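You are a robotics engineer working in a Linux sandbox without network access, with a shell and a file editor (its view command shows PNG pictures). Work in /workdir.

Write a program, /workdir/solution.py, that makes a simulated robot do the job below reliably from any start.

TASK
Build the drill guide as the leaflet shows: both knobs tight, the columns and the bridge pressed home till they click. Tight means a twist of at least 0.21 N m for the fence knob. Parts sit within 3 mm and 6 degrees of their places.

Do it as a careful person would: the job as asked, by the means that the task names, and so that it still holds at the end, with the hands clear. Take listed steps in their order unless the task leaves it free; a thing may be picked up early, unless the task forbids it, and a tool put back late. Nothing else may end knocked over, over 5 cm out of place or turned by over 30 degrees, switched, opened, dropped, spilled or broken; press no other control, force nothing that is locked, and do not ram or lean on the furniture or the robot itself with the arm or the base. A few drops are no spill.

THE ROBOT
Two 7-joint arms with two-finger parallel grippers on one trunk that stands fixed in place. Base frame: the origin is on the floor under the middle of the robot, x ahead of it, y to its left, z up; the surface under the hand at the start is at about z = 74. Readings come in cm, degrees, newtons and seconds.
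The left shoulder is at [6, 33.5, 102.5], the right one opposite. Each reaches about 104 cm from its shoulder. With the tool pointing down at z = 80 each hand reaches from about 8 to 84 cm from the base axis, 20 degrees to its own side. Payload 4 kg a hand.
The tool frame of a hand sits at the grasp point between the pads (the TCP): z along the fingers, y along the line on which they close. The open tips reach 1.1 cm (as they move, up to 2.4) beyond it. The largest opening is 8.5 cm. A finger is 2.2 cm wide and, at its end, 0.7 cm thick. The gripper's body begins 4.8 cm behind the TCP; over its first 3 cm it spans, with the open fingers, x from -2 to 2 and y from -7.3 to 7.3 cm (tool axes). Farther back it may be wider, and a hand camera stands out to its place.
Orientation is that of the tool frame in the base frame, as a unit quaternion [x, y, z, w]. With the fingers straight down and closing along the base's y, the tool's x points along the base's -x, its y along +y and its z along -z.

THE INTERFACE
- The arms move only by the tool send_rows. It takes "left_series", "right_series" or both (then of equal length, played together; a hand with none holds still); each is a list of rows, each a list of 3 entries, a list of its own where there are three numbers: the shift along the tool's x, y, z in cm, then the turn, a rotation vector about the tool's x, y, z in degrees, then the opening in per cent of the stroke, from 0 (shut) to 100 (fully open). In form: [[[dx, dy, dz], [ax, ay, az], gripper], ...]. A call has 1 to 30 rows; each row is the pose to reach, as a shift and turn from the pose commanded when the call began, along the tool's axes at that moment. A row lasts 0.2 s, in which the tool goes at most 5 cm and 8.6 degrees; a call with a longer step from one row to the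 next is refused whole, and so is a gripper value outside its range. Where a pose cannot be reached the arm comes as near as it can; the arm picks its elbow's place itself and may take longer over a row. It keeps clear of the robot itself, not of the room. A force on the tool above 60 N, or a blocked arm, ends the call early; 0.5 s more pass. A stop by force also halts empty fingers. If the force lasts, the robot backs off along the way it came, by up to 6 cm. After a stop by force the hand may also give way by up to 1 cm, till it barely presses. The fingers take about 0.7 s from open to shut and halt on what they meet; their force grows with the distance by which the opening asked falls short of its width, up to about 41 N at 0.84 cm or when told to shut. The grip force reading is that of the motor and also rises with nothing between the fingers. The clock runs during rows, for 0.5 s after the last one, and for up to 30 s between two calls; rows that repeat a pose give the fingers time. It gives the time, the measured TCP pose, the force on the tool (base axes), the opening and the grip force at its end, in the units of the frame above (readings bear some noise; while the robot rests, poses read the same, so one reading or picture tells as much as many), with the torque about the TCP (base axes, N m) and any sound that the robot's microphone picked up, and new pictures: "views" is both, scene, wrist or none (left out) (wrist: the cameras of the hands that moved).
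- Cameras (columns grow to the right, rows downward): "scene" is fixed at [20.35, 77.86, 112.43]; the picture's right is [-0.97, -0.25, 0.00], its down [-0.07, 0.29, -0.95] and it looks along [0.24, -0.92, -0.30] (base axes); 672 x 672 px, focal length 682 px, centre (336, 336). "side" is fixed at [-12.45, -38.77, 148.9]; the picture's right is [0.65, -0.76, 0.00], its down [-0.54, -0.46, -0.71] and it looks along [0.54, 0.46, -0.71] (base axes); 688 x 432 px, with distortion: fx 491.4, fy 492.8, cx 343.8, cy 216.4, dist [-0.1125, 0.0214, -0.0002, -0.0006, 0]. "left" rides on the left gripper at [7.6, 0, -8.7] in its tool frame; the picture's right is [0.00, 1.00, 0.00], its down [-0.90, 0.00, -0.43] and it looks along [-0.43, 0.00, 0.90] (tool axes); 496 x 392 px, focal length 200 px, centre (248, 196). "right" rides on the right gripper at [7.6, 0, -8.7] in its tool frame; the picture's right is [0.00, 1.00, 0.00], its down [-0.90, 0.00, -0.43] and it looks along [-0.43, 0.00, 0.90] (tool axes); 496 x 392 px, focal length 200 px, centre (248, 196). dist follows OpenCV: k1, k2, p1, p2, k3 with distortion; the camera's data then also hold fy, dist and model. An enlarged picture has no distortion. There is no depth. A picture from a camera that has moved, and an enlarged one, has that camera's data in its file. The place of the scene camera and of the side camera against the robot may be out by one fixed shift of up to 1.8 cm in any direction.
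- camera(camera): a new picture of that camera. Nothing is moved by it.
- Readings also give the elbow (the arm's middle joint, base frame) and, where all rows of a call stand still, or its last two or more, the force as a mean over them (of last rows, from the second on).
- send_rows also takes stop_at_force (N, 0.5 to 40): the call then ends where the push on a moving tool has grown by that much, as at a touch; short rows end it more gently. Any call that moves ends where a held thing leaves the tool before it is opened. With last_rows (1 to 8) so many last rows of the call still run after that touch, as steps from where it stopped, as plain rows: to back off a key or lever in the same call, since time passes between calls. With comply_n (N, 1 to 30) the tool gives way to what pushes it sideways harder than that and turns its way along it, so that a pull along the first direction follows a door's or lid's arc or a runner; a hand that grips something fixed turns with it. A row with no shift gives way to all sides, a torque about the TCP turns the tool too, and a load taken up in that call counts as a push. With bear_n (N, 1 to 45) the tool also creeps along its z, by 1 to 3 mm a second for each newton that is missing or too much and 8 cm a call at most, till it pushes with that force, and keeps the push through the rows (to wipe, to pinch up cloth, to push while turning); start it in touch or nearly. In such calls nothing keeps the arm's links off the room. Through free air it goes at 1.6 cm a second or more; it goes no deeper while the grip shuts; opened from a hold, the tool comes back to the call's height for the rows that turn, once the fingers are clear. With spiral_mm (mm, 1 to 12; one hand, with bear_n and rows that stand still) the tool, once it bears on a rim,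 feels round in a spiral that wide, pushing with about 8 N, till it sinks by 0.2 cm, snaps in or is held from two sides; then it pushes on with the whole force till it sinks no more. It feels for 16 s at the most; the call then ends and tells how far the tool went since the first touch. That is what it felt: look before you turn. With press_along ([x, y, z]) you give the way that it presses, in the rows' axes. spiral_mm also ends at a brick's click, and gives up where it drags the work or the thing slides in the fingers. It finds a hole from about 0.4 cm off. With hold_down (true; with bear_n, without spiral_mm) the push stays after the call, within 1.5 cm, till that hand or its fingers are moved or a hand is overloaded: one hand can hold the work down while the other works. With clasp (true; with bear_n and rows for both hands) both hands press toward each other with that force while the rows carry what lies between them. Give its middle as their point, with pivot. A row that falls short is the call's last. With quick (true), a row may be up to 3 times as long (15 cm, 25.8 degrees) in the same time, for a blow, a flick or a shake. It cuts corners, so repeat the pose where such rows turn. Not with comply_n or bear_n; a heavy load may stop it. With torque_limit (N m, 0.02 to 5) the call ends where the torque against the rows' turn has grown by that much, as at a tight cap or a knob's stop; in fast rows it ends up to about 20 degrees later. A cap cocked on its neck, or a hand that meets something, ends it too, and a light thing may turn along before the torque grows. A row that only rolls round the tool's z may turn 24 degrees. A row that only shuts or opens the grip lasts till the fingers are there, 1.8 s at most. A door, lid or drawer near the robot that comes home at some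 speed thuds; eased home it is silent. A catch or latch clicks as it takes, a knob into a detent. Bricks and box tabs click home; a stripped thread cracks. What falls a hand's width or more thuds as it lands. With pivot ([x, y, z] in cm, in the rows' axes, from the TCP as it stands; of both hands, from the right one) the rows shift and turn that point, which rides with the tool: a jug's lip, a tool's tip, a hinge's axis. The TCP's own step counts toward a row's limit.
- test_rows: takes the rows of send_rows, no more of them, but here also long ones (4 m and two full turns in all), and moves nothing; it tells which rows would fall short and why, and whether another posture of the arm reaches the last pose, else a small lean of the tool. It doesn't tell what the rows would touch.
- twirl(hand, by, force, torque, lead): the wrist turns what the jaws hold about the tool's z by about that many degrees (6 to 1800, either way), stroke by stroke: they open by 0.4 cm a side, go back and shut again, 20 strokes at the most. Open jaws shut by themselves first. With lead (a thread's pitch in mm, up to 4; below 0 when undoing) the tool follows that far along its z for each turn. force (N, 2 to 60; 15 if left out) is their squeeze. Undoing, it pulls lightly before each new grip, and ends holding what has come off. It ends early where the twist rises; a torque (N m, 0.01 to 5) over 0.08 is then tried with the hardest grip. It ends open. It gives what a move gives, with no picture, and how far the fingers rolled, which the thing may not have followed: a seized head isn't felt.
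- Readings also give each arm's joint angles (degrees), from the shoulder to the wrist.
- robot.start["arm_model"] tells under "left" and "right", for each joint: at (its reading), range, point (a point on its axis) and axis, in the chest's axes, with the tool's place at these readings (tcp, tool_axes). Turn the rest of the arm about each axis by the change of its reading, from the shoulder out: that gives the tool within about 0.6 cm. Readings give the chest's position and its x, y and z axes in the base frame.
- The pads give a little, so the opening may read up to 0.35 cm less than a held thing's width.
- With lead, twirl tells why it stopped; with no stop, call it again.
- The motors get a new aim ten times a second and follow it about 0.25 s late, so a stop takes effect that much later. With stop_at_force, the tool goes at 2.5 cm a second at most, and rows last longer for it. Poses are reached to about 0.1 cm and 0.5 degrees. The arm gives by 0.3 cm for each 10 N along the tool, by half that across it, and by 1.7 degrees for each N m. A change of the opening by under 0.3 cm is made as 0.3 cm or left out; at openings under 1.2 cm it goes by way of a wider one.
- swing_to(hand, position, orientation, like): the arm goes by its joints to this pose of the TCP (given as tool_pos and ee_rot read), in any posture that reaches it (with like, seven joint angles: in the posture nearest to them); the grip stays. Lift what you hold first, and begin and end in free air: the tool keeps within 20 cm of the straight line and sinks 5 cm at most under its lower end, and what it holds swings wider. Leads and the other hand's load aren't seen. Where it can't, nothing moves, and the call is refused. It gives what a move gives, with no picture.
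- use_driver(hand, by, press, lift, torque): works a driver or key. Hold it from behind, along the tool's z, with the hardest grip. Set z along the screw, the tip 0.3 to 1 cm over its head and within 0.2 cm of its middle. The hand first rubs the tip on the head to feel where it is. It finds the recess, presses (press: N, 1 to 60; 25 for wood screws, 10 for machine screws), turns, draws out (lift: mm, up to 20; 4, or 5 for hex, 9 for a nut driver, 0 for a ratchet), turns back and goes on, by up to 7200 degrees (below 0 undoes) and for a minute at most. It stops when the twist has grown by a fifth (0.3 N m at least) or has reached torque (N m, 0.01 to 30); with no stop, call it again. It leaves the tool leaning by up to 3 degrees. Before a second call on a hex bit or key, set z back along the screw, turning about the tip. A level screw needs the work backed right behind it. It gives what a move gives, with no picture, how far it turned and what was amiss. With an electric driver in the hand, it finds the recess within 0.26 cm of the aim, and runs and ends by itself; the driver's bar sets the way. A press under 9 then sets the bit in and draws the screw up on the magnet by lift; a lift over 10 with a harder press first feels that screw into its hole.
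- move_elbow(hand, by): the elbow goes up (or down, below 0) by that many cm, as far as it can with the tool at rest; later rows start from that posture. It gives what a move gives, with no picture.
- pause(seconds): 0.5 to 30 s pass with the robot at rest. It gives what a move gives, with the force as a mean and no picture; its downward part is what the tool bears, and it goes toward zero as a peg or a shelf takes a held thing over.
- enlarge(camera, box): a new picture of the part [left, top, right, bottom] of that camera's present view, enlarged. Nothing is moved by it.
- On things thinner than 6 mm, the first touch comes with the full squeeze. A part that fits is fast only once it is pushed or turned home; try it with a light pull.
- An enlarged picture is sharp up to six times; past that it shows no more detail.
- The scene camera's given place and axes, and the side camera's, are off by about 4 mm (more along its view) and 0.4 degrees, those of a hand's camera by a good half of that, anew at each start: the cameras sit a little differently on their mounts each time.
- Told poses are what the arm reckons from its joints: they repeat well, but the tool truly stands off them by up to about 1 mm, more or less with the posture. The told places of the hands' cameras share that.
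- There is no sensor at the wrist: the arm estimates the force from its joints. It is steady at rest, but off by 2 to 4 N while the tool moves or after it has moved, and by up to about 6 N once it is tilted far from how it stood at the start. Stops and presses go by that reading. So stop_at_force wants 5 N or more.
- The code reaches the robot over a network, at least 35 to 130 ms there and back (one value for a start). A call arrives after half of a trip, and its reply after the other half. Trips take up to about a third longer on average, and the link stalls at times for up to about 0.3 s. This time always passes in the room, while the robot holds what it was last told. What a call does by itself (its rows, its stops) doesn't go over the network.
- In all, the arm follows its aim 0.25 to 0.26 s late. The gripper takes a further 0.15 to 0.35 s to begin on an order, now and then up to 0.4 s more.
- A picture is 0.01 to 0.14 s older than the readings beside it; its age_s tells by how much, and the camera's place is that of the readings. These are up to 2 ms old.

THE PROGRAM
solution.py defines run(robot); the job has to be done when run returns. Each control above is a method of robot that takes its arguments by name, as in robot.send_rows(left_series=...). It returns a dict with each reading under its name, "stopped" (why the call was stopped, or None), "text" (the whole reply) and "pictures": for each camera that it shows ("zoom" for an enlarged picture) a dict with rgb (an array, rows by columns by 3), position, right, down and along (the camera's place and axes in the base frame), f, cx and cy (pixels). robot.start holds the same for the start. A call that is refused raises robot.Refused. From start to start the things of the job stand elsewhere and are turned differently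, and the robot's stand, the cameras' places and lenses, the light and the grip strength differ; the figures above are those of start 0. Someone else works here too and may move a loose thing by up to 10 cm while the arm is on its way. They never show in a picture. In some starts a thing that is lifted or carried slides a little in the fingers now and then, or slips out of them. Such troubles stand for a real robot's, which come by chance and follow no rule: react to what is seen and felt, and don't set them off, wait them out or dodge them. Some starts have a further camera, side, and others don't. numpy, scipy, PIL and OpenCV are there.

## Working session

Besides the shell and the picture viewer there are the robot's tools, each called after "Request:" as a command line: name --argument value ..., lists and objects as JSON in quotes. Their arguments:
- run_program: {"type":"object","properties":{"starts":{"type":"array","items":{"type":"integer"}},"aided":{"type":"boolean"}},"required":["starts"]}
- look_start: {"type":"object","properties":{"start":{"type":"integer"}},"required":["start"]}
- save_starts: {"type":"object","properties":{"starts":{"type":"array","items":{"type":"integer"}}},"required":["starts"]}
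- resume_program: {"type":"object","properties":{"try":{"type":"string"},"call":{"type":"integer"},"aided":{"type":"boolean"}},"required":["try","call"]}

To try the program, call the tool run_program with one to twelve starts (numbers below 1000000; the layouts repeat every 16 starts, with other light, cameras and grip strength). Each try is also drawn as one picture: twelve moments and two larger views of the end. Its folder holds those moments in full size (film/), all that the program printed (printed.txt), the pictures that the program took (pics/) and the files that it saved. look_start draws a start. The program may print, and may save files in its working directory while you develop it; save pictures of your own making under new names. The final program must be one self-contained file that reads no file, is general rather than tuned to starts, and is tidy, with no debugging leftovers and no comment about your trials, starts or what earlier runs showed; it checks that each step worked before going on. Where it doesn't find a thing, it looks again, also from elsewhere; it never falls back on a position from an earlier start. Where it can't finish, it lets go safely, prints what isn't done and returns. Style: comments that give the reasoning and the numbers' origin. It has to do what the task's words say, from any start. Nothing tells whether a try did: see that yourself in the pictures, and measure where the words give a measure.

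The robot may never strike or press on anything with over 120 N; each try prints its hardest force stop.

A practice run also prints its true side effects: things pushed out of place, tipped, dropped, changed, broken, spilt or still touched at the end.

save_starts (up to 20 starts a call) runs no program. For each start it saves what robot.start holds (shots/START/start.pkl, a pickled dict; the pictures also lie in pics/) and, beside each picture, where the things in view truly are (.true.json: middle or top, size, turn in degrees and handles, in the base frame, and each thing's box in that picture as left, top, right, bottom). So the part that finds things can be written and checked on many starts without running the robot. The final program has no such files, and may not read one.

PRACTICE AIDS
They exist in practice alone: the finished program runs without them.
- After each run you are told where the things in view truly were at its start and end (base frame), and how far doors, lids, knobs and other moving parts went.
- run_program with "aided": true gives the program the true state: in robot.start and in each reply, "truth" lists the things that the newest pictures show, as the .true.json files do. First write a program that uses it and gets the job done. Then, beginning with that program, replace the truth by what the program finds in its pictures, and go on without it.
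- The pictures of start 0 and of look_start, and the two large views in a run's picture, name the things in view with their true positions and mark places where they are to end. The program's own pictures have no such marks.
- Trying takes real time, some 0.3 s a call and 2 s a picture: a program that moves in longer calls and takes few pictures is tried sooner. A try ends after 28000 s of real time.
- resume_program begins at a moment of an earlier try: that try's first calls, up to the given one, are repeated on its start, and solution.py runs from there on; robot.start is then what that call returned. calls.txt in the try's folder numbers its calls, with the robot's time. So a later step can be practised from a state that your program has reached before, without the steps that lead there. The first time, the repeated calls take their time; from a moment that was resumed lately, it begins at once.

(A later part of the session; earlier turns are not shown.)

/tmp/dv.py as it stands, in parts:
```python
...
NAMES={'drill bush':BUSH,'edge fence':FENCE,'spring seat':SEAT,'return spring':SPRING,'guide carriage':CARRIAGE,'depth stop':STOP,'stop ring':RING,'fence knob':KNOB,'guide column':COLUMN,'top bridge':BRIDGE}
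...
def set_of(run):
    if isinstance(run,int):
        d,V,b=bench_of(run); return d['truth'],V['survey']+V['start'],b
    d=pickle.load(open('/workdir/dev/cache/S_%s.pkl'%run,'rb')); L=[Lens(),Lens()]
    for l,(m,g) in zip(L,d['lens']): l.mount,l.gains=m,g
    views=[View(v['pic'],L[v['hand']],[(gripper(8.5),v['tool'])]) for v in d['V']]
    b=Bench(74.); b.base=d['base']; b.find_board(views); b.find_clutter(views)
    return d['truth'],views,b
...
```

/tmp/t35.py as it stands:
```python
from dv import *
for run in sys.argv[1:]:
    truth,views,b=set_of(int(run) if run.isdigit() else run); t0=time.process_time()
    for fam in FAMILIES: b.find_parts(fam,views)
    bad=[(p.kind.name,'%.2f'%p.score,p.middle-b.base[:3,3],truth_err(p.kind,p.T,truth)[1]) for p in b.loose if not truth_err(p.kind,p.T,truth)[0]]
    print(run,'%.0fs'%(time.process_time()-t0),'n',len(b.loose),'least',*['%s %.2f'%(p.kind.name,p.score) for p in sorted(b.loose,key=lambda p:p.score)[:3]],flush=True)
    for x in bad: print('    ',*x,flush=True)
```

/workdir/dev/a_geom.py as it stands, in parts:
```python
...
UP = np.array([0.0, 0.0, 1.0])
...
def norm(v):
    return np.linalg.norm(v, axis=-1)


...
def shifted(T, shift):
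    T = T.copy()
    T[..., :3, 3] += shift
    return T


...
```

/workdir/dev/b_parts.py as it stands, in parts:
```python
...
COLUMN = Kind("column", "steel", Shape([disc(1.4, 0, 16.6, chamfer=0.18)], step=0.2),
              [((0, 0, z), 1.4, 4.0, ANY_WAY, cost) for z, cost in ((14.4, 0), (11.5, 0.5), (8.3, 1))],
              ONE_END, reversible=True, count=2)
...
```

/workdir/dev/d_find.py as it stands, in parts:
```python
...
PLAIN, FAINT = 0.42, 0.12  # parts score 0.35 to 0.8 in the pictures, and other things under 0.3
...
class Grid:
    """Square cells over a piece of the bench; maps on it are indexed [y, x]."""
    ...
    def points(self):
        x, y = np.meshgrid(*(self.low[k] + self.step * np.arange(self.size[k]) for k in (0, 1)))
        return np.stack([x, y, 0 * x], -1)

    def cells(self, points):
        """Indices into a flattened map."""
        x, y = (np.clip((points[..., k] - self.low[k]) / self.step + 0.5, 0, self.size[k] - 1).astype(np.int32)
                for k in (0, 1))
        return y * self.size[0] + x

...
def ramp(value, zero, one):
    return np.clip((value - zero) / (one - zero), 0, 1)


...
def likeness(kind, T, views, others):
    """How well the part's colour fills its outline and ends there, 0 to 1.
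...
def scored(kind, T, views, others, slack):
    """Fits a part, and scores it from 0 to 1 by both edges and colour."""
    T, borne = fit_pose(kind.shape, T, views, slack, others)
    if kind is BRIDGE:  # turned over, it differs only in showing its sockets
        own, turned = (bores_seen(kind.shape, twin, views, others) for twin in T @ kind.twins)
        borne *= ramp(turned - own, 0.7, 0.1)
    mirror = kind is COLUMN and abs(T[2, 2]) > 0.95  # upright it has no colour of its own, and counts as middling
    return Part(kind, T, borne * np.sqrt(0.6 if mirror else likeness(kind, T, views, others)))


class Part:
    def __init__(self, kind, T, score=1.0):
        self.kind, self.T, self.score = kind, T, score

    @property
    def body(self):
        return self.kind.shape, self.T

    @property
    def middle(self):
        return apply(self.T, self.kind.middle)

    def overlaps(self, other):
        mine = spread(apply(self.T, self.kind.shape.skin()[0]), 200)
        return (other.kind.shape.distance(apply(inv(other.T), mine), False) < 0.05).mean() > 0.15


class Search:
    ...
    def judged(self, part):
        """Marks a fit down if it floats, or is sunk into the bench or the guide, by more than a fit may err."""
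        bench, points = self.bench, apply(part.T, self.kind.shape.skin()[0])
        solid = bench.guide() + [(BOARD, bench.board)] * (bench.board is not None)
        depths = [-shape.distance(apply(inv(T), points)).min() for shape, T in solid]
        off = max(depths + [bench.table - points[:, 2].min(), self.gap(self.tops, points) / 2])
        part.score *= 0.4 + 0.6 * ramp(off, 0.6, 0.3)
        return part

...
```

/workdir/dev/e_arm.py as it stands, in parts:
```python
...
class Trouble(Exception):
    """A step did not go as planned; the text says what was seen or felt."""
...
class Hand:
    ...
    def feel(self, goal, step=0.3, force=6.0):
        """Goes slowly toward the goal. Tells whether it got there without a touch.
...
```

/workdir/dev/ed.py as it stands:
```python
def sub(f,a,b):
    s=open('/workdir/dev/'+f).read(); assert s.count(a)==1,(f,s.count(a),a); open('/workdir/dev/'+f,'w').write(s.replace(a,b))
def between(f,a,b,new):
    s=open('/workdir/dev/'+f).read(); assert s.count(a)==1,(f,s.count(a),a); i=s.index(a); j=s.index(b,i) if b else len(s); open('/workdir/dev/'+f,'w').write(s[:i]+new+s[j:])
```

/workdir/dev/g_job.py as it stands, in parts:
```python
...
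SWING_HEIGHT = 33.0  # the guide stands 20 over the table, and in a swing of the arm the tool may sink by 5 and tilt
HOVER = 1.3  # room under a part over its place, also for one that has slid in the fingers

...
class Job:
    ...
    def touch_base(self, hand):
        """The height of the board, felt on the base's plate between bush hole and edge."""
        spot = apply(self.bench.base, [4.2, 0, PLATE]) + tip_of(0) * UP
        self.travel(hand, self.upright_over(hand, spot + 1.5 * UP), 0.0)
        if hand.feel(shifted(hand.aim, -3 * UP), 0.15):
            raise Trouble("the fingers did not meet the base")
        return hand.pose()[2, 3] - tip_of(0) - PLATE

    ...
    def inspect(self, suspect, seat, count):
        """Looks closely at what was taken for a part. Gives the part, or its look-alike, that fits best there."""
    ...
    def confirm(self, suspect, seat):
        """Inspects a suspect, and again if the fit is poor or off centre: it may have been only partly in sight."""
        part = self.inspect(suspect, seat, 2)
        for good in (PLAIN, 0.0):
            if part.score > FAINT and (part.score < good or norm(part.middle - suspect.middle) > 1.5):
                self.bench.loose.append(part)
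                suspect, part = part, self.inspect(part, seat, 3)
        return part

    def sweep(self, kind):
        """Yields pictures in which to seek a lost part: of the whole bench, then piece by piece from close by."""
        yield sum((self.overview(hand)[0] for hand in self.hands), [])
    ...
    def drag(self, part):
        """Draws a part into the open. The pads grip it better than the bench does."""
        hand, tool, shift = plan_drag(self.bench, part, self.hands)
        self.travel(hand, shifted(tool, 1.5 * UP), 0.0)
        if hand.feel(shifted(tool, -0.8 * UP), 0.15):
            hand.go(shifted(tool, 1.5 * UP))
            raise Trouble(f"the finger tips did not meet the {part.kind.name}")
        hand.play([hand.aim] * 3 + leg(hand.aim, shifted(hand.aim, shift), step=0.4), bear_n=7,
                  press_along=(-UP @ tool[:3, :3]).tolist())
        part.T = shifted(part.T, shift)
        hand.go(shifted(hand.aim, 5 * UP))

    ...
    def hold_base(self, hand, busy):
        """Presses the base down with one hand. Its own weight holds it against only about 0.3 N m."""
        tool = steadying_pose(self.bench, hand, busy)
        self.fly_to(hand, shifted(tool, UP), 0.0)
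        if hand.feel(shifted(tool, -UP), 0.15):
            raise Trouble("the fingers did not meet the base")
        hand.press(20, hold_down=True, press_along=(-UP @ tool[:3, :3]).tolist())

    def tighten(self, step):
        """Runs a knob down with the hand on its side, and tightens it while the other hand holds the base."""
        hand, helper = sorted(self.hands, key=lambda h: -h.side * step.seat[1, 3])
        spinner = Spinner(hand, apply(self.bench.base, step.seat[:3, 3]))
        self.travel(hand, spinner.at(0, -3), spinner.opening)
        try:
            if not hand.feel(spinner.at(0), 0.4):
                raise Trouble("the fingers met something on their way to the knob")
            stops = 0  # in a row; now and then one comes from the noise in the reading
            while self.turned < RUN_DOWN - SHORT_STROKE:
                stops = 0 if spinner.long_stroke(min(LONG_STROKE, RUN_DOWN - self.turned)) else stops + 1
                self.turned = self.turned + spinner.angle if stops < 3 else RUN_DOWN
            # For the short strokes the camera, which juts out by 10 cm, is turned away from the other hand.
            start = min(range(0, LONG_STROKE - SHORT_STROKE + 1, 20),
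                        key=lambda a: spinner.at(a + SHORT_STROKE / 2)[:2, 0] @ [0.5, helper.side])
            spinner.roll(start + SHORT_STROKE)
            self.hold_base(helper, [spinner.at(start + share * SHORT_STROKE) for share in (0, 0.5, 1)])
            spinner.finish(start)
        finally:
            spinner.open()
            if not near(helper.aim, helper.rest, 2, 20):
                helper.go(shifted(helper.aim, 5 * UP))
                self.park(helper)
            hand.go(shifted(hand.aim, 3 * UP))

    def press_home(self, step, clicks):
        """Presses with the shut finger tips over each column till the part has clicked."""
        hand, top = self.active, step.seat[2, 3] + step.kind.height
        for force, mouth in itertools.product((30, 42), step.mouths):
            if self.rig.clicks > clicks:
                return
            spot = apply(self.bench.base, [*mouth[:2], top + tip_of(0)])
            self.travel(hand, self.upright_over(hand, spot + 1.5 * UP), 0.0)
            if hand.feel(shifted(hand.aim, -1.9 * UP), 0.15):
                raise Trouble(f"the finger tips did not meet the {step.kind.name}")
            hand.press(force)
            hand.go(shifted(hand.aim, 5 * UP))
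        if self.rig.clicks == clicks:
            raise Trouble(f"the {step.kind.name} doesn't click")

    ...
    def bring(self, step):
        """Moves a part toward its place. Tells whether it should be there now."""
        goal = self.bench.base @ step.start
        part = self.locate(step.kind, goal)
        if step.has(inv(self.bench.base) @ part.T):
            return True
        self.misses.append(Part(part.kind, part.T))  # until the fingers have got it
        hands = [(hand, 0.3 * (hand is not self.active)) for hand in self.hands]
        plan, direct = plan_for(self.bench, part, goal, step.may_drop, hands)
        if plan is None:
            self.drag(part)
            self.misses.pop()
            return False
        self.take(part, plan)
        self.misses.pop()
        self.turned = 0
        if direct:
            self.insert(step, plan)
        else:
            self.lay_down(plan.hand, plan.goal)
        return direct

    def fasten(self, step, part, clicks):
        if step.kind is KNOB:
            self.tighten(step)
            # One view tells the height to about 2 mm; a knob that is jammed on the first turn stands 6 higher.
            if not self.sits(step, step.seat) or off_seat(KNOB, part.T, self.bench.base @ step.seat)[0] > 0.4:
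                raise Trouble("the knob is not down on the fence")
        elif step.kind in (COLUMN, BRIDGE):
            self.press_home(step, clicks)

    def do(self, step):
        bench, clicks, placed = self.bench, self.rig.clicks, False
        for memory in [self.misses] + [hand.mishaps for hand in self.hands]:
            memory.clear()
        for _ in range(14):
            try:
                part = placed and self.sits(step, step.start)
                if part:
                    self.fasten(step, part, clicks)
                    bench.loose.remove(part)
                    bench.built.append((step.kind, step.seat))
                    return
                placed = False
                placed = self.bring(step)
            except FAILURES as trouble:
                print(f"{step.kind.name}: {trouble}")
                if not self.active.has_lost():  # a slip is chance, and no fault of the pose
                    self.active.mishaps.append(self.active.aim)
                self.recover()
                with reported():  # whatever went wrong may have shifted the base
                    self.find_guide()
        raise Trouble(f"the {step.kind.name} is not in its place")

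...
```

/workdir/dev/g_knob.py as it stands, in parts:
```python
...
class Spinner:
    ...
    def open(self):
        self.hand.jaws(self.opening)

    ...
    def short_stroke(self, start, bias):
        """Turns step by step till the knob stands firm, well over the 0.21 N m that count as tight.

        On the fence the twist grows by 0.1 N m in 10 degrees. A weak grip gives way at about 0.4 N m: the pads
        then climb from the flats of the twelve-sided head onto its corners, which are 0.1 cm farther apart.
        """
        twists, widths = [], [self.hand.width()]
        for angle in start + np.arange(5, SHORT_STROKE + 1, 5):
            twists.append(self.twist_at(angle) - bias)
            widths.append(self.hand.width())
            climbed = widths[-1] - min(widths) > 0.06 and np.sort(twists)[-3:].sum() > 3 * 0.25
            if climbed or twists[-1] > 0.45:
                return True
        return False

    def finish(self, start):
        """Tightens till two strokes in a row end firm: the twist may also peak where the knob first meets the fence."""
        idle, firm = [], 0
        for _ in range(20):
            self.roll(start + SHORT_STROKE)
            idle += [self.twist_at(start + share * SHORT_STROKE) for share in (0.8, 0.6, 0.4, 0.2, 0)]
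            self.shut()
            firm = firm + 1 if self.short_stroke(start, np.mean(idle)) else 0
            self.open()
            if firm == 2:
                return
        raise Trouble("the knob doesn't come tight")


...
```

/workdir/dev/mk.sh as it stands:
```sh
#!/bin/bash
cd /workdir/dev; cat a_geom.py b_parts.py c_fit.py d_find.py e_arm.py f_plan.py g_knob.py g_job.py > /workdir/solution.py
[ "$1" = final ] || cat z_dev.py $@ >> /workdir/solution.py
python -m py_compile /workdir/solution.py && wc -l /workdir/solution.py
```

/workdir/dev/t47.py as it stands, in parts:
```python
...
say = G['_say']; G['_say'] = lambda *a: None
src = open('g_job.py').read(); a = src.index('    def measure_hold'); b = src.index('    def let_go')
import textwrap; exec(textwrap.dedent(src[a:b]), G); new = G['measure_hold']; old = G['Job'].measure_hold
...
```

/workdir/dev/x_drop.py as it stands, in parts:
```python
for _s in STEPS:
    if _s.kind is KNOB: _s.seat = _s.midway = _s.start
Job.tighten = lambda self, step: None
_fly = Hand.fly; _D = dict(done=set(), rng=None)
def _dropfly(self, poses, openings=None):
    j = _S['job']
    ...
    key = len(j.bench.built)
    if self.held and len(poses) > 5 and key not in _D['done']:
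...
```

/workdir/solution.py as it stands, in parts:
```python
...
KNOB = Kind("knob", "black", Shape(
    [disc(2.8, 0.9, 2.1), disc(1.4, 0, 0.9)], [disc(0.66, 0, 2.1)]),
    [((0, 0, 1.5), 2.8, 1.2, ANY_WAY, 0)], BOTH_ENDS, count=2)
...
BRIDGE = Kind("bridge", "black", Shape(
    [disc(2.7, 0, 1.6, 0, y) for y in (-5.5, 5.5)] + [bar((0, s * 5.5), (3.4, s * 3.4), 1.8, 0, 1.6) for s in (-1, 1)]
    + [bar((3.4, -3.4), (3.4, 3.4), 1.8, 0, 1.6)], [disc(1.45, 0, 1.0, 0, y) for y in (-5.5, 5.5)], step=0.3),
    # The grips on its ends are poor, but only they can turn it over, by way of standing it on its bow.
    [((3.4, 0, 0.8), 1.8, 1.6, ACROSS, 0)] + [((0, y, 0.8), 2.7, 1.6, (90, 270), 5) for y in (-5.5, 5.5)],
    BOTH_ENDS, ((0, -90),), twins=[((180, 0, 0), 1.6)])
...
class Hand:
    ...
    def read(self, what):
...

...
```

View /tmp/v.png

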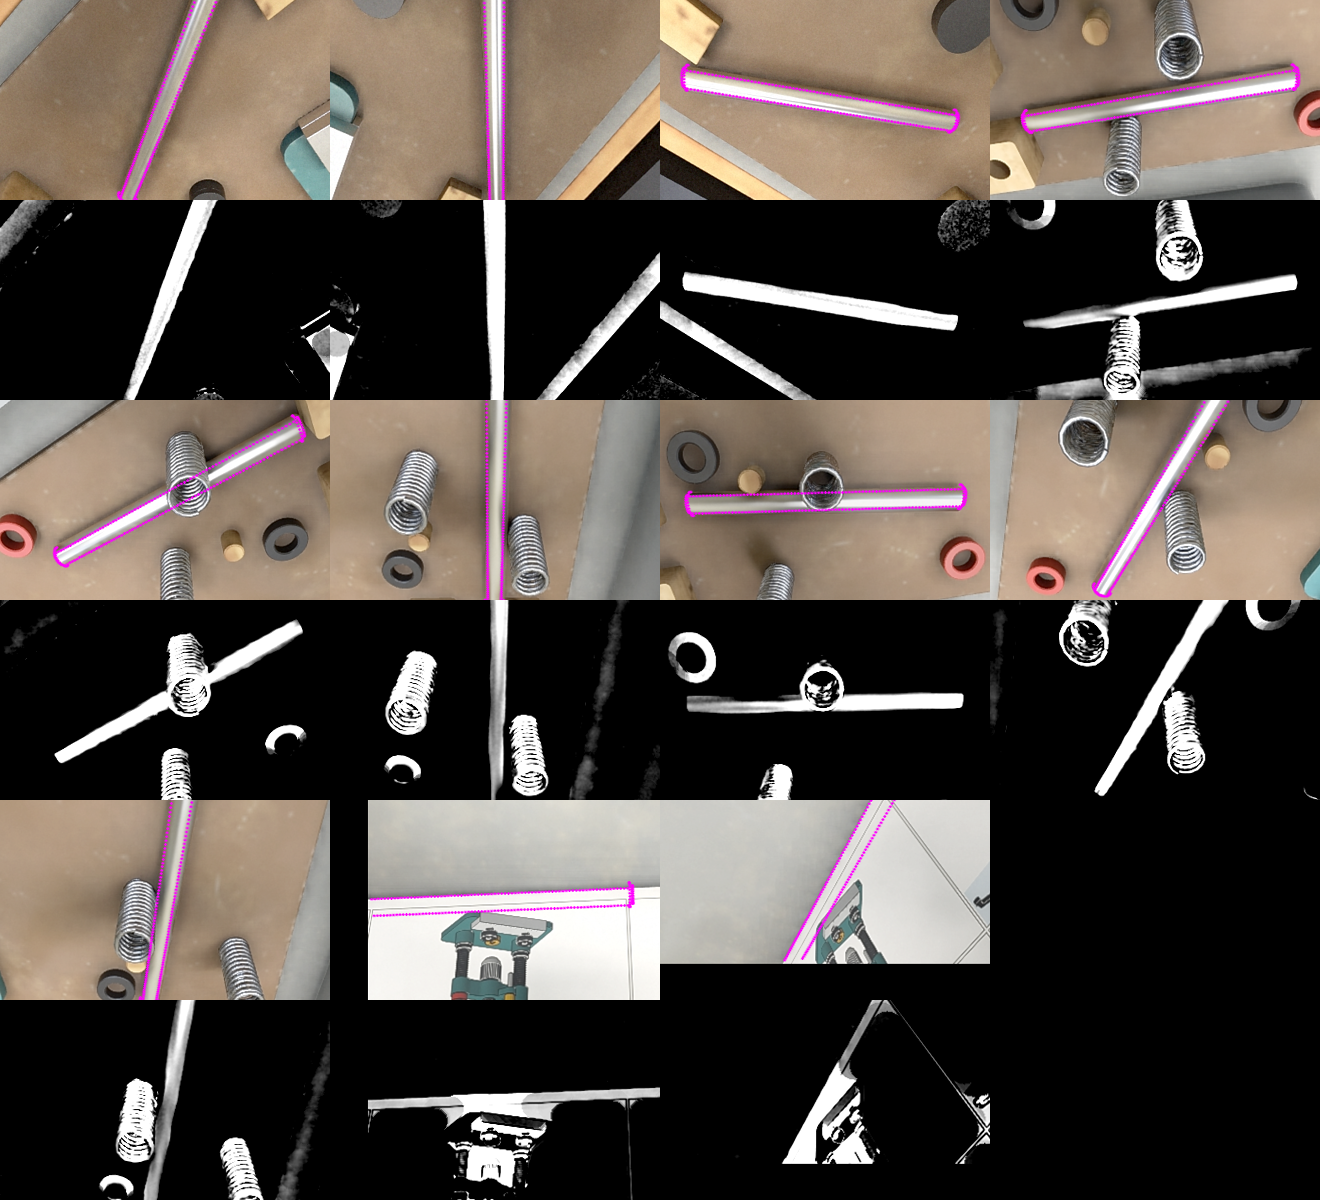

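```bash
cd /workdir/dev; export OMP_NUM_THREADS=1; cat > /tmp/e6.py <<'E'
from ed import *
between('d_find.py','''    mirror = kind is COLUMN and abs(T[2, 2]) > 0.95''','''class Part:''','''    if kind is COLUMN and abs(T[2, 2]) > 0.95:  # upright it has no colour of its own, and counts as middling
        return Part(kind, T, borne * np.sqrt(0.6))
    like = likeness(kind, T, views, others)
    # The streak on a lying column is plain, but its borders are soft.
    return Part(kind, T, like * np.sqrt(borne) if kind is COLUMN else borne * np.sqrt(like))


''')
sub('d_find.py','''        part.score *= 0.4 + 0.6 * ramp(off, 0.6, 0.3)
''','''        # What seems to lie inside the laundry or the leaflet is a fold or a drawing.
        buried = (bench.clutter.ravel()[bench.grid.cells(points)] > points[:, 2]).mean()
        part.score *= 0.4 + 0.6 * ramp(off, 0.6, 0.3) * ramp(buried, 0.7, 0.4)
''')
sub('g_job.py','''                suspect, part = part, self.inspect(part, seat, 3)
''','''                suspect, part = part, self.inspect(part, seat, 3)
                # A mistake seldom fits at the same place twice, so of two fits that agree the better counts.
                if part.kind is suspect.kind and part.score > FAINT and norm(part.middle - suspect.middle) < 0.4:
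                    part.score = max(part.score, suspect.score)
''')
sub('g_job.py','''            if hand.feel(shifted(hand.aim, -1.9 * UP), 0.15):''','''            if hand.feel(shifted(hand.aim, -(1.5 + OVERREACH) * UP), 0.15):''')
sub('g_job.py','''        if hand.feel(shifted(hand.aim, -3 * UP), 0.15):
            raise Trouble("the fingers did not meet the base")
        return''','''        if hand.feel(shifted(hand.aim, -(1.5 + OVERREACH) * UP), 0.15):
            raise Trouble("the fingers did not meet the base")
        return''')
sub('g_job.py','''hand.feel(shifted(tool, -0.8 * UP), 0.15)''','''hand.feel(shifted(tool, -OVERREACH * UP), 0.15)''')
sub('g_job.py','''hand.feel(shifted(tool, -UP), 0.15)''','''hand.feel(shifted(tool, -OVERREACH * UP), 0.15)''')
sub('g_job.py','''HOVER = 1.3 ''','''OVERREACH = 1.5  # how far past a surface the tips aim in feeling for it: the arm gives 0.3 cm for each 10 N
PATIENCE = 1800  # seconds for a step, which as a rule takes under 200
HOVER = 1.3 ''')
sub('g_job.py','''        bench, clicks, placed = self.bench, self.rig.clicks, False
''','''        bench, clicks, placed = self.bench, self.rig.clicks, False
        deadline = self.rig.reading["clock"] + PATIENCE
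''')
sub('g_job.py','''        for _ in range(14):
            try:
''','''        for _ in range(14):
            if self.rig.reading["clock"] > deadline and not placed:
                break
            try:
''')
E
PYTHONPATH=. python3 /tmp/e6.py; grep -n "def scored" -A 16 d_find.py; cat ed.py; (timeout 570 python3 t35.py 19 21 23 31 24 > /tmp/t35a.log &); timeout 570 python3 t35.py 16 17 18 28 25; sleep 20; cat /tmp/t35a.log
```

```text
169:def scored(kind, T, views, others, slack):
170-    """Fits a part, and scores it from 0 to 1 by both edges and colour."""
171-    T, borne = fit_pose(kind.shape, T, views, slack, others)
172-    if kind is BRIDGE:  # turned over, it differs only in showing its sockets
173-        own, turned = (bores_seen(kind.shape, twin, views, others) for twin in T @ kind.twins)
174-        borne *= ramp(turned - own, 0.7, 0.1)
175-    if kind is COLUMN and abs(T[2, 2]) > 0.95:  # upright it has no colour of its own, and counts as middling
176-        return Part(kind, T, borne * np.sqrt(0.6))
177-    like = likeness(kind, T, views, others)
178-    # The streak on a lying column is plain, but its borders are soft.
179-    return Part(kind, T, like * np.sqrt(borne) if kind is COLUMN else borne * np.sqrt(like))
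180-
181-
182-class Part:
183-    def __init__(self, kind, T, score=1.0):
184-        self.kind, self.T, self.score = kind, T, score
185-
def sub(f,a,b):
    s=open('/workdir/dev/'+f).read(); assert s.count(a)==1,(f,s.count(a),a); open('/workdir/dev/'+f,'w').write(s.replace(a,b))
def between(f,a,b,new):
    s=open('/workdir/dev/'+f).read(); assert s.count(a)==1,(f,s.count(a),a); i=s.index(a); j=s.index(b,i) if b else len(s); open('/workdir/dev/'+f,'w').write(s[:i]+new+s[j:])
16 67s n 14 least spring seat 0.44 stop ring 0.51 depth stop 0.52
17 89s n 14 least spring seat 0.47 bush 0.48 spring seat 0.51
18 79s n 14 least spring seat 0.40 spring 0.50 carriage 0.52
28 125s n 14 least knob 0.30 bush 0.33 carriage 0.34
     knob 0.30 [-17.43 -17.13   1.49] -- [ 0.1  -0.17  0.3 ] tilt  36/  0
25 113s n 14 least knob 0.28 spring seat 0.30 carriage 0.41
19 84s n 14 least spring 0.40 spring seat 0.42 carriage 0.43
21 81s n 14 least bush 0.41 spring 0.51 knob 0.53
     bush 0.41 [ 6.9  31.56  0.13] -- [-0.04  0.13 -0.04] tilt  54/ 90
23 81s n 14 least bush 0.33 spring 0.43 spring 0.46
31 119s n 14 least carriage 0.38 spring 0.47 spring 0.50
24 74s n 14 least spring seat 0.34 carriage 0.46 depth stop 0.46
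```

```bash
cd /workdir/dev; export OMP_NUM_THREADS=1; cat > t52.py <<'E'
from dv import *
for n in map(int,sys.argv[1:]):
    truth,views,b=set_of(n); out=[]
    for t in truth:
        if t['name'] in NAMES:
            c=np.array(t['centre']); k=NAMES[t['name']]
            pts=c+Grid((-1.3,-1.3),(1.3,1.3),.2).points().reshape(-1,3)
            s=(b.clutter.ravel()[b.grid.cells(pts)]>pts[:,2]).mean()
            if s>0: out.append((t['name'],round(s,2)))
    B=b.base[:3,3]; row=b.clutter.ravel()[b.grid.cells(B+np.outer(np.arange(15,35,.1),[1,0,0]))]
    print(n,out,'foot %.1f'%(15+.1*(row>0).argmax()),flush=True)
E
(timeout 500 python3 t52.py 16 17 18 19 20 21 22 > /tmp/a.log &); timeout 500 python3 t52.py 23 24 25 26 27 28 30 31; sleep 3; cat /tmp/a.log; ./mk.sh final
```

```text
23 [] foot 24.8
24 [] foot 21.7
25 [] foot 24.3
26 [] foot 21.6
27 [] foot 21.8
28 [] foot 22.1
30 [] foot 31.5
31 [] foot 29.5
16 [] foot 25.2
17 [] foot 29.5
18 [] foot 22.0
19 [] foot 30.6
20 [] foot 25.2
21 [] foot 23.2
22 [] foot 27.8
2425 /workdir/solution.py
```

```bash
cd /workdir/dev; export OMP_NUM_THREADS=1; cat > /tmp/e7.py <<'E'
from ed import *
sub('g_knob.py','''        then climb from the flats of the twelve-sided head onto its corners, which are 0.1 cm farther apart.
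''','''        then climb from the flats of the twelve-sided head onto its corners, which are 0.1 cm farther apart.
        Gives the twist that the knob bore, or None if it still turned.
''')
sub('g_knob.py','''                return True
        return False
''','''                return max(twists)
        return None
''')
sub('g_knob.py','''        idle, firm = [], 0
''','''        idle, twists = [], [None]
''')
sub('g_knob.py','''            firm = firm + 1 if self.short_stroke(start, np.mean(idle)) else 0
            self.open()
            if firm == 2:
                return
''','''            twists.append(self.short_stroke(start, np.mean(idle)))
            self.open()
            if all(twists[-2:]):
                return min(twists[-2:])
''')
sub('g_job.py','''            spinner.finish(start)
''','''            return spinner.finish(start)
''')
sub('g_job.py','''        if step.kind is KNOB:
            self.tighten(step)
''','''        """Makes fast what has to be more than put in place. Tells how the part now stands."""
        if step.kind is KNOB:
            twist = self.tighten(step)
''')
sub('g_job.py','''                raise Trouble("the knob is not down on the fence")
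        elif step.kind in (COLUMN, BRIDGE):
            self.press_home(step, clicks)
''','''                raise Trouble("the knob is not down on the fence")
            return f"tight at about {twist:.2f} N m"
        if step.kind in (COLUMN, BRIDGE):
            self.press_home(step, clicks)
            return "clicked home"
        return "in place"
''')
sub('g_job.py','''                    self.fasten(step, part, clicks)
''','''                    print(f"{step.kind.name}: {self.fasten(step, part, clicks)}")
''')
sub('x_drop.py','lambda self, step: None','lambda self, step: 0.0')
E
PYTHONPATH=. python3 /tmp/e7.py; ./mk.sh final; cd ..; awk 'length>120{print FILENAME": "FNR": "length}' solution.py; python3 -m pyflakes solution.py 2>&1 | head -3; python3 - <<'E'
import ast,re,collections
s=open('/workdir/solution.py').read(); t=ast.parse(s)
names=collections.Counter(re.findall(r'[A-Za-z_]\w*',s))
for n in ast.walk(t):
    if isinstance(n,(ast.FunctionDef,ast.ClassDef)) and names[n.name]<2: print('unused',n.name)
    if isinstance(n,ast.Name) and isinstance(n.ctx,ast.Store) and names[n.id]<2: print('unused',n.id)
E
grep -n -i "truth\|pickle\|open(\"\|start [0-9]\|trial\|earlier run\|debug" solution.py; grep -n "def short_stroke" -A 34 solution.py
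```

```text
2430 /workdir/solution.py
python3.13: No module named pyflakes
1788:    def short_stroke(self, start, bias):
1789-        """Turns step by step till the knob stands firm, well over the 0.21 N m that count as tight.
1790-
1791-        On the fence the twist grows by 0.1 N m in 10 degrees. A weak grip gives way at about 0.4 N m: the pads
1792-        then climb from the flats of the twelve-sided head onto its corners, which are 0.1 cm farther apart.
1793-        Gives the twist that the knob bore, or None if it still turned.
1794-        """
1795-        twists, widths = [], [self.hand.width()]
1796-        for angle in start + np.arange(5, SHORT_STROKE + 1, 5):
1797-            twists.append(self.twist_at(angle) - bias)
1798-            widths.append(self.hand.width())
1799-            climbed = widths[-1] - min(widths) > 0.06 and np.sort(twists)[-3:].sum() > 3 * 0.25
1800-            if climbed or twists[-1] > 0.45:
1801-                return max(twists)
1802-        return None
1803-
1804-    def finish(self, start):
1805-        """Tightens till two strokes in a row end firm: the twist may also peak where the knob first meets the fence."""
1806-        idle, twists = [], [None]
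1807-        for _ in range(20):
1808-            self.roll(start + SHORT_STROKE)
1809-            idle += [self.twist_at(start + share * SHORT_STROKE) for share in (0.8, 0.6, 0.4, 0.2, 0)]
1810-            self.shut()
1811-            twists.append(self.short_stroke(start, np.mean(idle)))
1812-            self.open()
1813-            if all(twists[-2:]):
1814-                return min(twists[-2:])
1815-        raise Trouble("the knob doesn't come tight")
1816-
1817-
1818-def steadying_pose(bench, hand, busy):
1819-    """A pose with the shut finger tips just over the base's plate, clear of the other hand's `busy` poses."""
1820-    spots = apply(bench.base, [(4.8, 6.5 * hand.side, PLATE + 0.3), (-1.6, 7.5 * hand.side, PLATE + 0.3)])
1821-    leans = [rot_z(hand.side * azimuth) @ [0, lean, 0] for lean in (12, 22, 32) for azimuth in (45, 90, 135)]
1822-    tools, costs = pressing_poses(Space(bench), hand, spots, leans)
```

Request:
run_program --starts '[200,209,211,213,220,223]' --aided false

```text
start 200: the program ran to its end; ended at 1084 s after 617 calls; force stops 0; side effects: none; picture: runs/035_start200/film.png
truly, at the start (base frame, cm): drill bush middle [33.6, 24.6, 76.3], turned -51.0 degrees; edge fence middle [37.6, -3.0, 76.5], turned -90.0 degrees; spring seat middle [55.4, 10.4, 75.7], turned 61.0 degrees; return spring middle [50.8, 22.7, 78.2], turned 47.0 degrees; spring seat middle [66.8, 7.1, 75.3], turned -90.0 degrees; return spring middle [49.9, 18.3, 78.2], turned 162.0 degrees; guide carriage middle [59.1, -23.0, 81.0], turned -90.0 degrees; depth stop middle [34.3, -13.8, 78.2], turned 153.0 degrees; stop ring middle [66.3, 14.2, 75.3], turned -24.0 degrees; fence knob middle [62.9, -12.1, 76.2], turned 176.0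 degrees; guide column middle [61.5, 22.0, 83.5], turned 90.0 degrees; fence knob middle [41.6, -24.1, 76.2], turned -54.0 degrees; guide column middle [61.5, 15.5, 83.5], turned 90.0 degrees; top bridge middle [48.8, -23.0, 76.0], turned -90.0 degrees; blue work t-shirt middle [54.9, 40.6, 79.0], its own corners (two of the hem, then the upper outer ends) [[50.6, 30.8, 74.6], [52.5, 34.0, 74.5], [58.9, 31.0, 77.4], [57.4, 31.0, 74.8]], the middle of its top edge [57.0, 46.5, 82.2], 12% lying open; grey laundry tub middle [55.5, 41.0, 78.2], turned -90.0 degrees
truly, at the end (base frame, cm): drill bush middle [54.3, -3.0, 76.4], turned 12.0 degrees; edge fence middle [48.0, -2.6, 76.5], turned -94.0 degrees; spring seat middle [54.0, -8.4, 79.5], turned -5.0 degrees; return spring middle [54.6, 2.6, 83.0], turned 100.0 degrees; spring seat middle [54.6, 2.5, 79.5], turned -33.0 degrees; return spring middle [54.0, -8.5, 83.0], turned 175.0 degrees; guide carriage middle [53.5, -3.0, 86.3], turned -93.0 degrees; depth stop middle [51.7, -0.3, 87.5], turned -89.0 degrees; stop ring middle [53.9, -8.5, 89.6], turned -145.0 degrees; fence knob middle [48.3, -6.1, 78.6], turned 49.0 degrees; guide column middle [54.6, 2.5, 84.7], turned -67.0 degrees; fence knob middle [48.7, 0.9, 78.6], turned -76.0 degrees; guide column middle [54.0, -8.5, 84.7], turned -56.0 degrees; top bridge middle [55.8, -3.1, 92.7], turned -93.0 degrees; earplug box middle [47.5, -41.5, 79.1], turned -98.0 degrees; folded blue work t-shirt middle [50.4, -49.9, 76.9], turned -89.0 degrees
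fence: in place
bush: in place
knob: tight at about 0.47 N m
knob: tight at about 0.46 N m
column: clicked home
column: clicked home
spring seat: in place
spring seat: in place
spring: in place
spring: in place
carriage: in place
stop ring: in place
depth stop: in place
bridge: clicked home
The drill guide is built.

start 209: the program ran to its end; ended at 1011 s after 619 calls; force stops 0; side effects: none; picture: runs/035_start209/film.png
truly, at the start (base frame, cm): drill bush middle [27.9, 11.6, 76.3], turned -171.0 degrees; edge fence middle [32.6, 2.0, 76.5], turned -90.0 degrees; spring seat middle [39.8, 29.8, 75.7], turned 14.0 degrees; return spring middle [45.4, 25.2, 78.2], turned 41.0 degrees; spring seat middle [30.9, 31.6, 75.3], turned 153.0 degrees; return spring middle [48.5, 20.5, 78.2], turned -90.0 degrees; guide carriage middle [59.2, -20.2, 80.6], turned -94.0 degrees; depth stop middle [32.2, -20.2, 78.2], turned -147.0 degrees; stop ring middle [39.2, 17.0, 75.8], turned -16.0 degrees; fence knob middle [57.6, 4.2, 76.2], turned -129.0 degrees; guide column middle [56.5, 27.0, 83.5], turned 90.0 degrees; fence knob middle [37.4, -16.0, 76.2], turned 162.0 degrees; guide column middle [56.5, 20.5, 83.5], turned 90.0 degrees; top bridge middle [43.8, -18.0, 76.0], turned -90.0 degrees; guide base middle [47.5, 2.0, 77.1], turned -90.0 degrees; chalk reel middle [54.5, -36.6, 79.4], turned -78.0 degrees
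truly, at the end (base frame, cm): drill bush middle [49.4, 2.0, 76.4], turned -90.0 degrees; edge fence middle [43.1, 2.1, 76.5], turned -91.0 degrees; spring seat middle [49.2, -3.6, 79.5], turned 151.0 degrees; return spring middle [49.4, 7.5, 83.0], turned -157.0 degrees; spring seat middle [49.5, 7.6, 79.5], turned 64.0 degrees; return spring middle [49.2, -3.5, 83.0], turned -59.0 degrees; guide carriage middle [48.5, 2.0, 86.3], turned -91.0 degrees; depth stop middle [46.7, 4.5, 87.5], turned 94.0 degrees; stop ring middle [49.3, -3.5, 89.6], turned -10.0 degrees; fence knob middle [43.5, -1.4, 78.6], turned 49.0 degrees; guide column middle [49.5, 7.5, 84.7], turned -52.0 degrees; fence knob middle [43.6, 5.6, 78.6], turned -171.0 degrees; guide column middle [49.2, -3.5, 84.7], turned -59.0 degrees; top bridge middle [50.8, 2.0, 92.7], turned -91.0 degrees; blue work t-shirt middle [49.9, 45.7, 79.0], its own corners (two of the hem, then the upper outer ends) [[45.6, 35.8, 74.6], [47.5, 39.0, 74.5], [53.9, 36.0, 77.4], [52.4, 36.0, 74.8]], the middle of its top edge [52.0, 51.5, 82.2], 12% lying open; folded blue work t-shirt middle [45.4, -44.9, 76.9], turned -89.0 degrees
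fence: in place
bush: in place
knob: tight at about 0.46 N m
knob: tight at about 0.50 N m
column: clicked home
column: clicked home
spring seat: in place
spring seat: in place
spring: in place
spring: in place
carriage: in place
stop ring: in place
depth stop: in place
bridge: clicked home
The drill guide is built.

start 211: the program ran to its end; ended at 1091 s after 637 calls; force stops 0; side effects: none; picture: runs/035_start211/film.png
truly, at the start (base frame, cm): drill bush middle [36.0, 22.0, 76.3], turned -150.0 degrees; edge fence middle [32.6, -3.0, 76.5], turned -90.0 degrees; spring seat middle [61.0, 1.3, 75.4], turned -51.0 degrees; return spring middle [45.1, 23.9, 78.2], turned 47.0 degrees; spring seat middle [57.2, 11.3, 75.7], turned -172.0 degrees; return spring middle [48.5, 15.5, 78.2], turned -90.0 degrees; guide carriage middle [72.4, -17.2, 75.9], turned 102.0 degrees; depth stop middle [35.8, -20.0, 78.2], turned -125.0 degrees; stop ring middle [27.9, 18.1, 75.8], turned -76.0 degrees; fence knob middle [32.5, -12.7, 76.2], turned 72.0 degrees; guide column middle [56.5, 22.0, 83.5], turned 90.0 degrees; fence knob middle [30.1, -21.4, 76.2], turned 63.0 degrees; guide column middle [56.5, 15.5, 83.5], turned 90.0 degrees; top bridge middle [48.1, -23.4, 76.0], turned 109.0 degrees; blue work t-shirt middle [49.9, 40.7, 79.0], its own corners (two of the hem, then the upper outer ends) [[45.6, 30.8, 74.6], [47.4, 34.0, 74.5], [53.9, 31.0, 77.4], [52.4, 31.0, 74.8]], the middle of its top edge [52.0, 46.6, 82.2], 12% lying open; grey laundry tub middle [50.5, 41.0, 78.2], turned -90.0 degrees
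truly, at the end (base frame, cm): drill bush middle [48.8, -2.9, 76.4], turned -63.0 degrees; edge fence middle [42.5, -2.8, 76.5], turned -91.0 degrees; spring seat middle [48.7, -8.4, 79.5], turned -40.0 degrees; return spring middle [49.0, 2.6, 83.0], turned -74.0 degrees; spring seat middle [48.9, 2.6, 79.5], turned -39.0 degrees; return spring middle [48.7, -8.3, 83.0], turned 63.0 degrees; guide carriage middle [48.0, -2.8, 86.3], turned -91.0 degrees; depth stop middle [46.1, -0.3, 87.5], turned 164.0 degrees; stop ring middle [48.7, -8.4, 89.6], turned -148.0 degrees; fence knob middle [42.9, -6.2, 78.6], turned 99.0 degrees; guide column middle [48.9, 2.6, 84.7], turned -68.0 degrees; fence knob middle [43.1, 0.8, 78.6], turned 139.0 degrees; guide column middle [48.7, -8.4, 84.7], turned -64.0 degrees; top bridge middle [50.3, -2.9, 92.7], turned -91.0 degrees; earplug box middle [42.5, -41.5, 79.1], turned -98.0 degrees; folded blue work t-shirt middle [45.4, -49.9, 76.9], turned -89.0 degrees
fence: in place
bush: the bush is no longer where it was seen
bush: in place
knob: tight at about 0.55 N m
knob: tight at about 0.51 N m
column: clicked home
column: clicked home
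spring seat: in place
spring seat: in place
spring: in place
spring: in place
carriage: in place
stop ring: in place
depth stop: in place
bridge: clicked home
The drill guide is built.

start 213: the program ran to its end; ended at 1141 s after 654 calls; force stops 0; side effects: none; picture: runs/035_start213/film.png
truly, at the start (base frame, cm): drill bush middle [54.4, 28.4, 75.3], turned 0.0 degrees; edge fence middle [32.6, -3.0, 76.5], turned -90.0 degrees; spring seat middle [58.8, 8.5, 75.7], turned 113.0 degrees; return spring middle [50.8, 20.3, 78.2], turned 16.0 degrees; spring seat middle [37.1, 7.0, 75.7], turned 79.0 degrees; return spring middle [45.9, 18.9, 78.2], turned 140.0 degrees; guide carriage middle [54.1, -23.0, 81.0], turned -90.0 degrees; depth stop middle [28.3, -14.5, 78.2], turned 156.0 degrees; stop ring middle [36.6, 23.1, 75.8], turned -128.0 degrees; fence knob middle [58.7, -10.2, 76.2], turned -14.0 degrees; guide column middle [56.5, 22.0, 83.5], turned 90.0 degrees; fence knob middle [60.2, -2.8, 76.2], turned -47.0 degrees; guide column middle [56.5, 15.5, 83.5], turned 90.0 degrees; top bridge middle [43.8, -23.0, 76.0], turned -90.0 degrees; blue work t-shirt middle [49.9, 40.7, 79.0], its own corners (two of the hem, then the upper outer ends) [[45.6, 30.8, 74.6], [47.5, 34.0, 74.5], [53.9, 31.0, 77.5], [52.4, 31.0, 74.8]], the middle of its top edge [52.1, 46.6, 82.2], 12% lying open; grey laundry tub middle [50.5, 41.0, 78.2], turned -90.0 degrees
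truly, at the end (base frame, cm): drill bush middle [49.0, -3.1, 76.4], turned -45.0 degrees; edge fence middle [42.8, -2.9, 76.5], turned -92.0 degrees; spring seat middle [49.3, 2.4, 79.5], turned 52.0 degrees; return spring middle [49.2, 2.4, 83.0], turned -162.0 degrees; spring seat middle [48.8, -8.6, 79.5], turned -146.0 degrees; return spring middle [48.8, -8.6, 83.0], turned 8.0 degrees; guide carriage middle [48.3, -3.1, 86.3], turned -92.0 degrees; depth stop middle [46.5, -0.6, 87.5], turned 55.0 degrees; stop ring middle [48.8, -8.7, 89.6], turned 72.0 degrees; fence knob middle [43.4, 0.6, 78.6], turned -141.0 degrees; guide column middle [49.3, 2.4, 84.7], turned -60.0 degrees; fence knob middle [43.1, -6.4, 78.6], turned 123.0 degrees; guide column middle [48.9, -8.6, 84.7], turned -49.0 degrees; top bridge middle [50.5, -3.2, 92.7], turned -92.0 degrees; earplug box middle [42.5, -41.5, 79.1], turned -98.0 degrees; folded blue work t-shirt middle [45.4, -49.9, 76.9], turned -89.0 degrees
fence: in place
bush: in place
knob: tight at about 0.47 N m
knob: the knob is no longer where it was seen
knob: tight at about 0.54 N m
column: clicked home
column: clicked home
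spring seat: in place
spring seat: in place
spring: in place
spring: in place
carriage: in place
stop ring: in place
depth stop: in place
bridge: clicked home
The drill guide is built.

start 220: the program ran to its end; ended at 1333 s after 738 calls; force stops 0; side effects: none; picture: runs/035_start220/film.png
truly, at the start (base frame, cm): drill bush middle [70.8, -1.6, 75.1], turned -109.0 degrees; edge fence middle [37.6, -3.0, 76.5], turned -90.0 degrees; spring seat middle [57.8, 22.6, 75.7], turned 105.0 degrees; return spring middle [50.3, 24.0, 78.2], turned -67.0 degrees; spring seat middle [49.0, 17.6, 75.7], turned 5.0 degrees; return spring middle [54.0, 18.2, 78.2], turned 138.0 degrees; guide carriage middle [64.7, -25.8, 80.6], turned 88.0 degrees; depth stop middle [55.1, -16.7, 78.2], turned 57.0 degrees; stop ring middle [40.6, 20.4, 75.8], turned 115.0 degrees; fence knob middle [34.3, 6.2, 76.2], turned -91.0 degrees; guide column middle [61.5, 22.0, 83.5], turned 90.0 degrees; fence knob middle [35.0, -20.1, 76.2], turned -169.0 degrees; guide column middle [61.5, 15.5, 83.5], turned 90.0 degrees; top bridge middle [48.8, -23.0, 76.0], turned -90.0 degrees; blue work t-shirt middle [54.9, 40.7, 79.0], its own corners (two of the hem, then the upper outer ends) [[50.6, 30.8, 74.6], [52.4, 34.0, 74.5], [58.9, 31.0, 77.4], [57.4, 31.0, 74.8]], the middle of its top edge [57.0, 46.6, 82.2], 12% lying open; earplug box middle [47.5, -41.5, 79.1], turned -98.0 degrees
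truly, at the end (base frame, cm): drill bush middle [54.0, -3.0, 76.4], turned 97.0 degrees; edge fence middle [47.6, -2.8, 76.5], turned -92.0 degrees; spring seat middle [54.1, 2.5, 79.5], turned 108.0 degrees; return spring middle [54.2, 2.5, 83.0], turned -104.0 degrees; spring seat middle [53.8, -8.5, 79.5], turned 88.0 degrees; return spring middle [53.7, -8.5, 83.0], turned 75.0 degrees; guide carriage middle [53.1, -3.0, 86.3], turned -92.0 degrees; depth stop middle [51.3, -0.4, 87.5], turned -158.0 degrees; stop ring middle [53.8, -8.5, 89.6], turned 14.0 degrees; fence knob middle [48.0, -6.3, 78.6], turned 90.0 degrees; guide column middle [54.1, 2.5, 84.7], turned -62.0 degrees; fence knob middle [48.3, 0.7, 78.6], turned 84.0 degrees; guide column middle [53.8, -8.5, 84.7], turned -73.0 degrees; top bridge middle [55.4, -3.0, 92.7], turned -92.0 degrees; earplug box middle [47.5, -41.5, 79.1], turned -98.0 degrees; folded blue work t-shirt middle [50.4, -49.9, 76.9], turned -89.0 degrees
fence: in place
bush: the bush doesn't go in
bush: the bush is no longer where it was seen
bush: in place
knob: tight at about 0.49 N m
knob: tight at about 0.51 N m
column: clicked home
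column: clicked home
spring seat: in place
spring seat: in place
spring: in place
spring: in place
carriage: in place
stop ring: in place
depth stop: in place
bridge: clicked home
The drill guide is built.

start 223: the program ran to its end; ended at 1138 s after 629 calls; force stops 0; side effects: none; picture: runs/035_start223/film.png
truly, at the start (base frame, cm): drill bush middle [37.4, 19.4, 76.3], turned 118.0 degrees; edge fence middle [37.6, -8.0, 76.5], turned -90.0 degrees; spring seat middle [33.0, -5.2, 75.7], turned 92.0 degrees; return spring middle [55.4, 9.3, 78.2], turned 59.0 degrees; spring seat middle [49.6, 6.4, 75.7], turned 105.0 degrees; return spring middle [49.8, 16.6, 78.2], turned 86.0 degrees; guide carriage middle [75.0, -14.7, 75.9], turned 85.0 degrees; depth stop middle [32.9, -11.5, 78.2], turned -82.0 degrees; stop ring middle [50.3, 22.3, 74.6], turned -143.0 degrees; fence knob middle [38.6, -29.7, 76.2], turned -152.0 degrees; guide column middle [61.5, 17.0, 83.5], turned 90.0 degrees; fence knob middle [34.3, -19.6, 76.2], turned -175.0 degrees; guide column middle [61.5, 10.5, 83.5], turned 90.0 degrees; top bridge middle [50.3, -29.1, 76.0], turned 141.0 degrees; blue work t-shirt middle [54.9, 35.7, 79.0], its own corners (two of the hem, then the upper outer ends) [[50.6, 25.8, 74.6], [52.4, 29.0, 74.5], [58.9, 26.0, 77.4], [57.4, 26.0, 74.8]], the middle of its top edge [57.0, 41.6, 82.2], 12% lying open; guide base middle [52.5, -8.0, 77.1], turned -90.0 degrees
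truly, at the end (base frame, cm): drill bush middle [54.4, -8.2, 76.4], turned -153.0 degrees; edge fence middle [48.1, -8.1, 76.5], turned -91.0 degrees; spring seat middle [54.5, -2.7, 79.5], turned 133.0 degrees; return spring middle [54.1, -13.7, 83.0], turned 49.0 degrees; spring seat middle [54.2, -13.7, 79.5], turned -81.0 degrees; return spring middle [54.5, -2.7, 83.0], turned -106.0 degrees; guide carriage middle [53.5, -8.2, 86.3], turned -91.0 degrees; depth stop middle [51.5, -5.7, 87.5], turned -164.0 degrees; stop ring middle [54.2, -13.8, 89.6], turned 111.0 degrees; fence knob middle [48.6, -4.6, 78.6], turned 89.0 degrees; guide column middle [54.4, -2.7, 84.7], turned -60.0 degrees; fence knob middle [48.5, -11.6, 78.6], turned 139.0 degrees; guide column middle [54.2, -13.7, 84.7], turned 160.0 degrees; top bridge middle [55.8, -8.3, 92.7], turned -91.0 degrees; earplug box middle [47.5, -46.5, 79.1], turned -98.0 degrees; folded blue work t-shirt middle [50.4, -54.9, 76.9], turned -89.0 degrees
fence: in place
bush: in place
knob: tight at about 0.52 N m
knob: tight at about 0.51 N m
column: clicked home
column: clicked home
spring seat: in place
spring seat: in place
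spring: in place
spring: in place
carriage: in place
stop ring: in place
depth stop: in place
bridge: clicked home
The drill guide is built.
```

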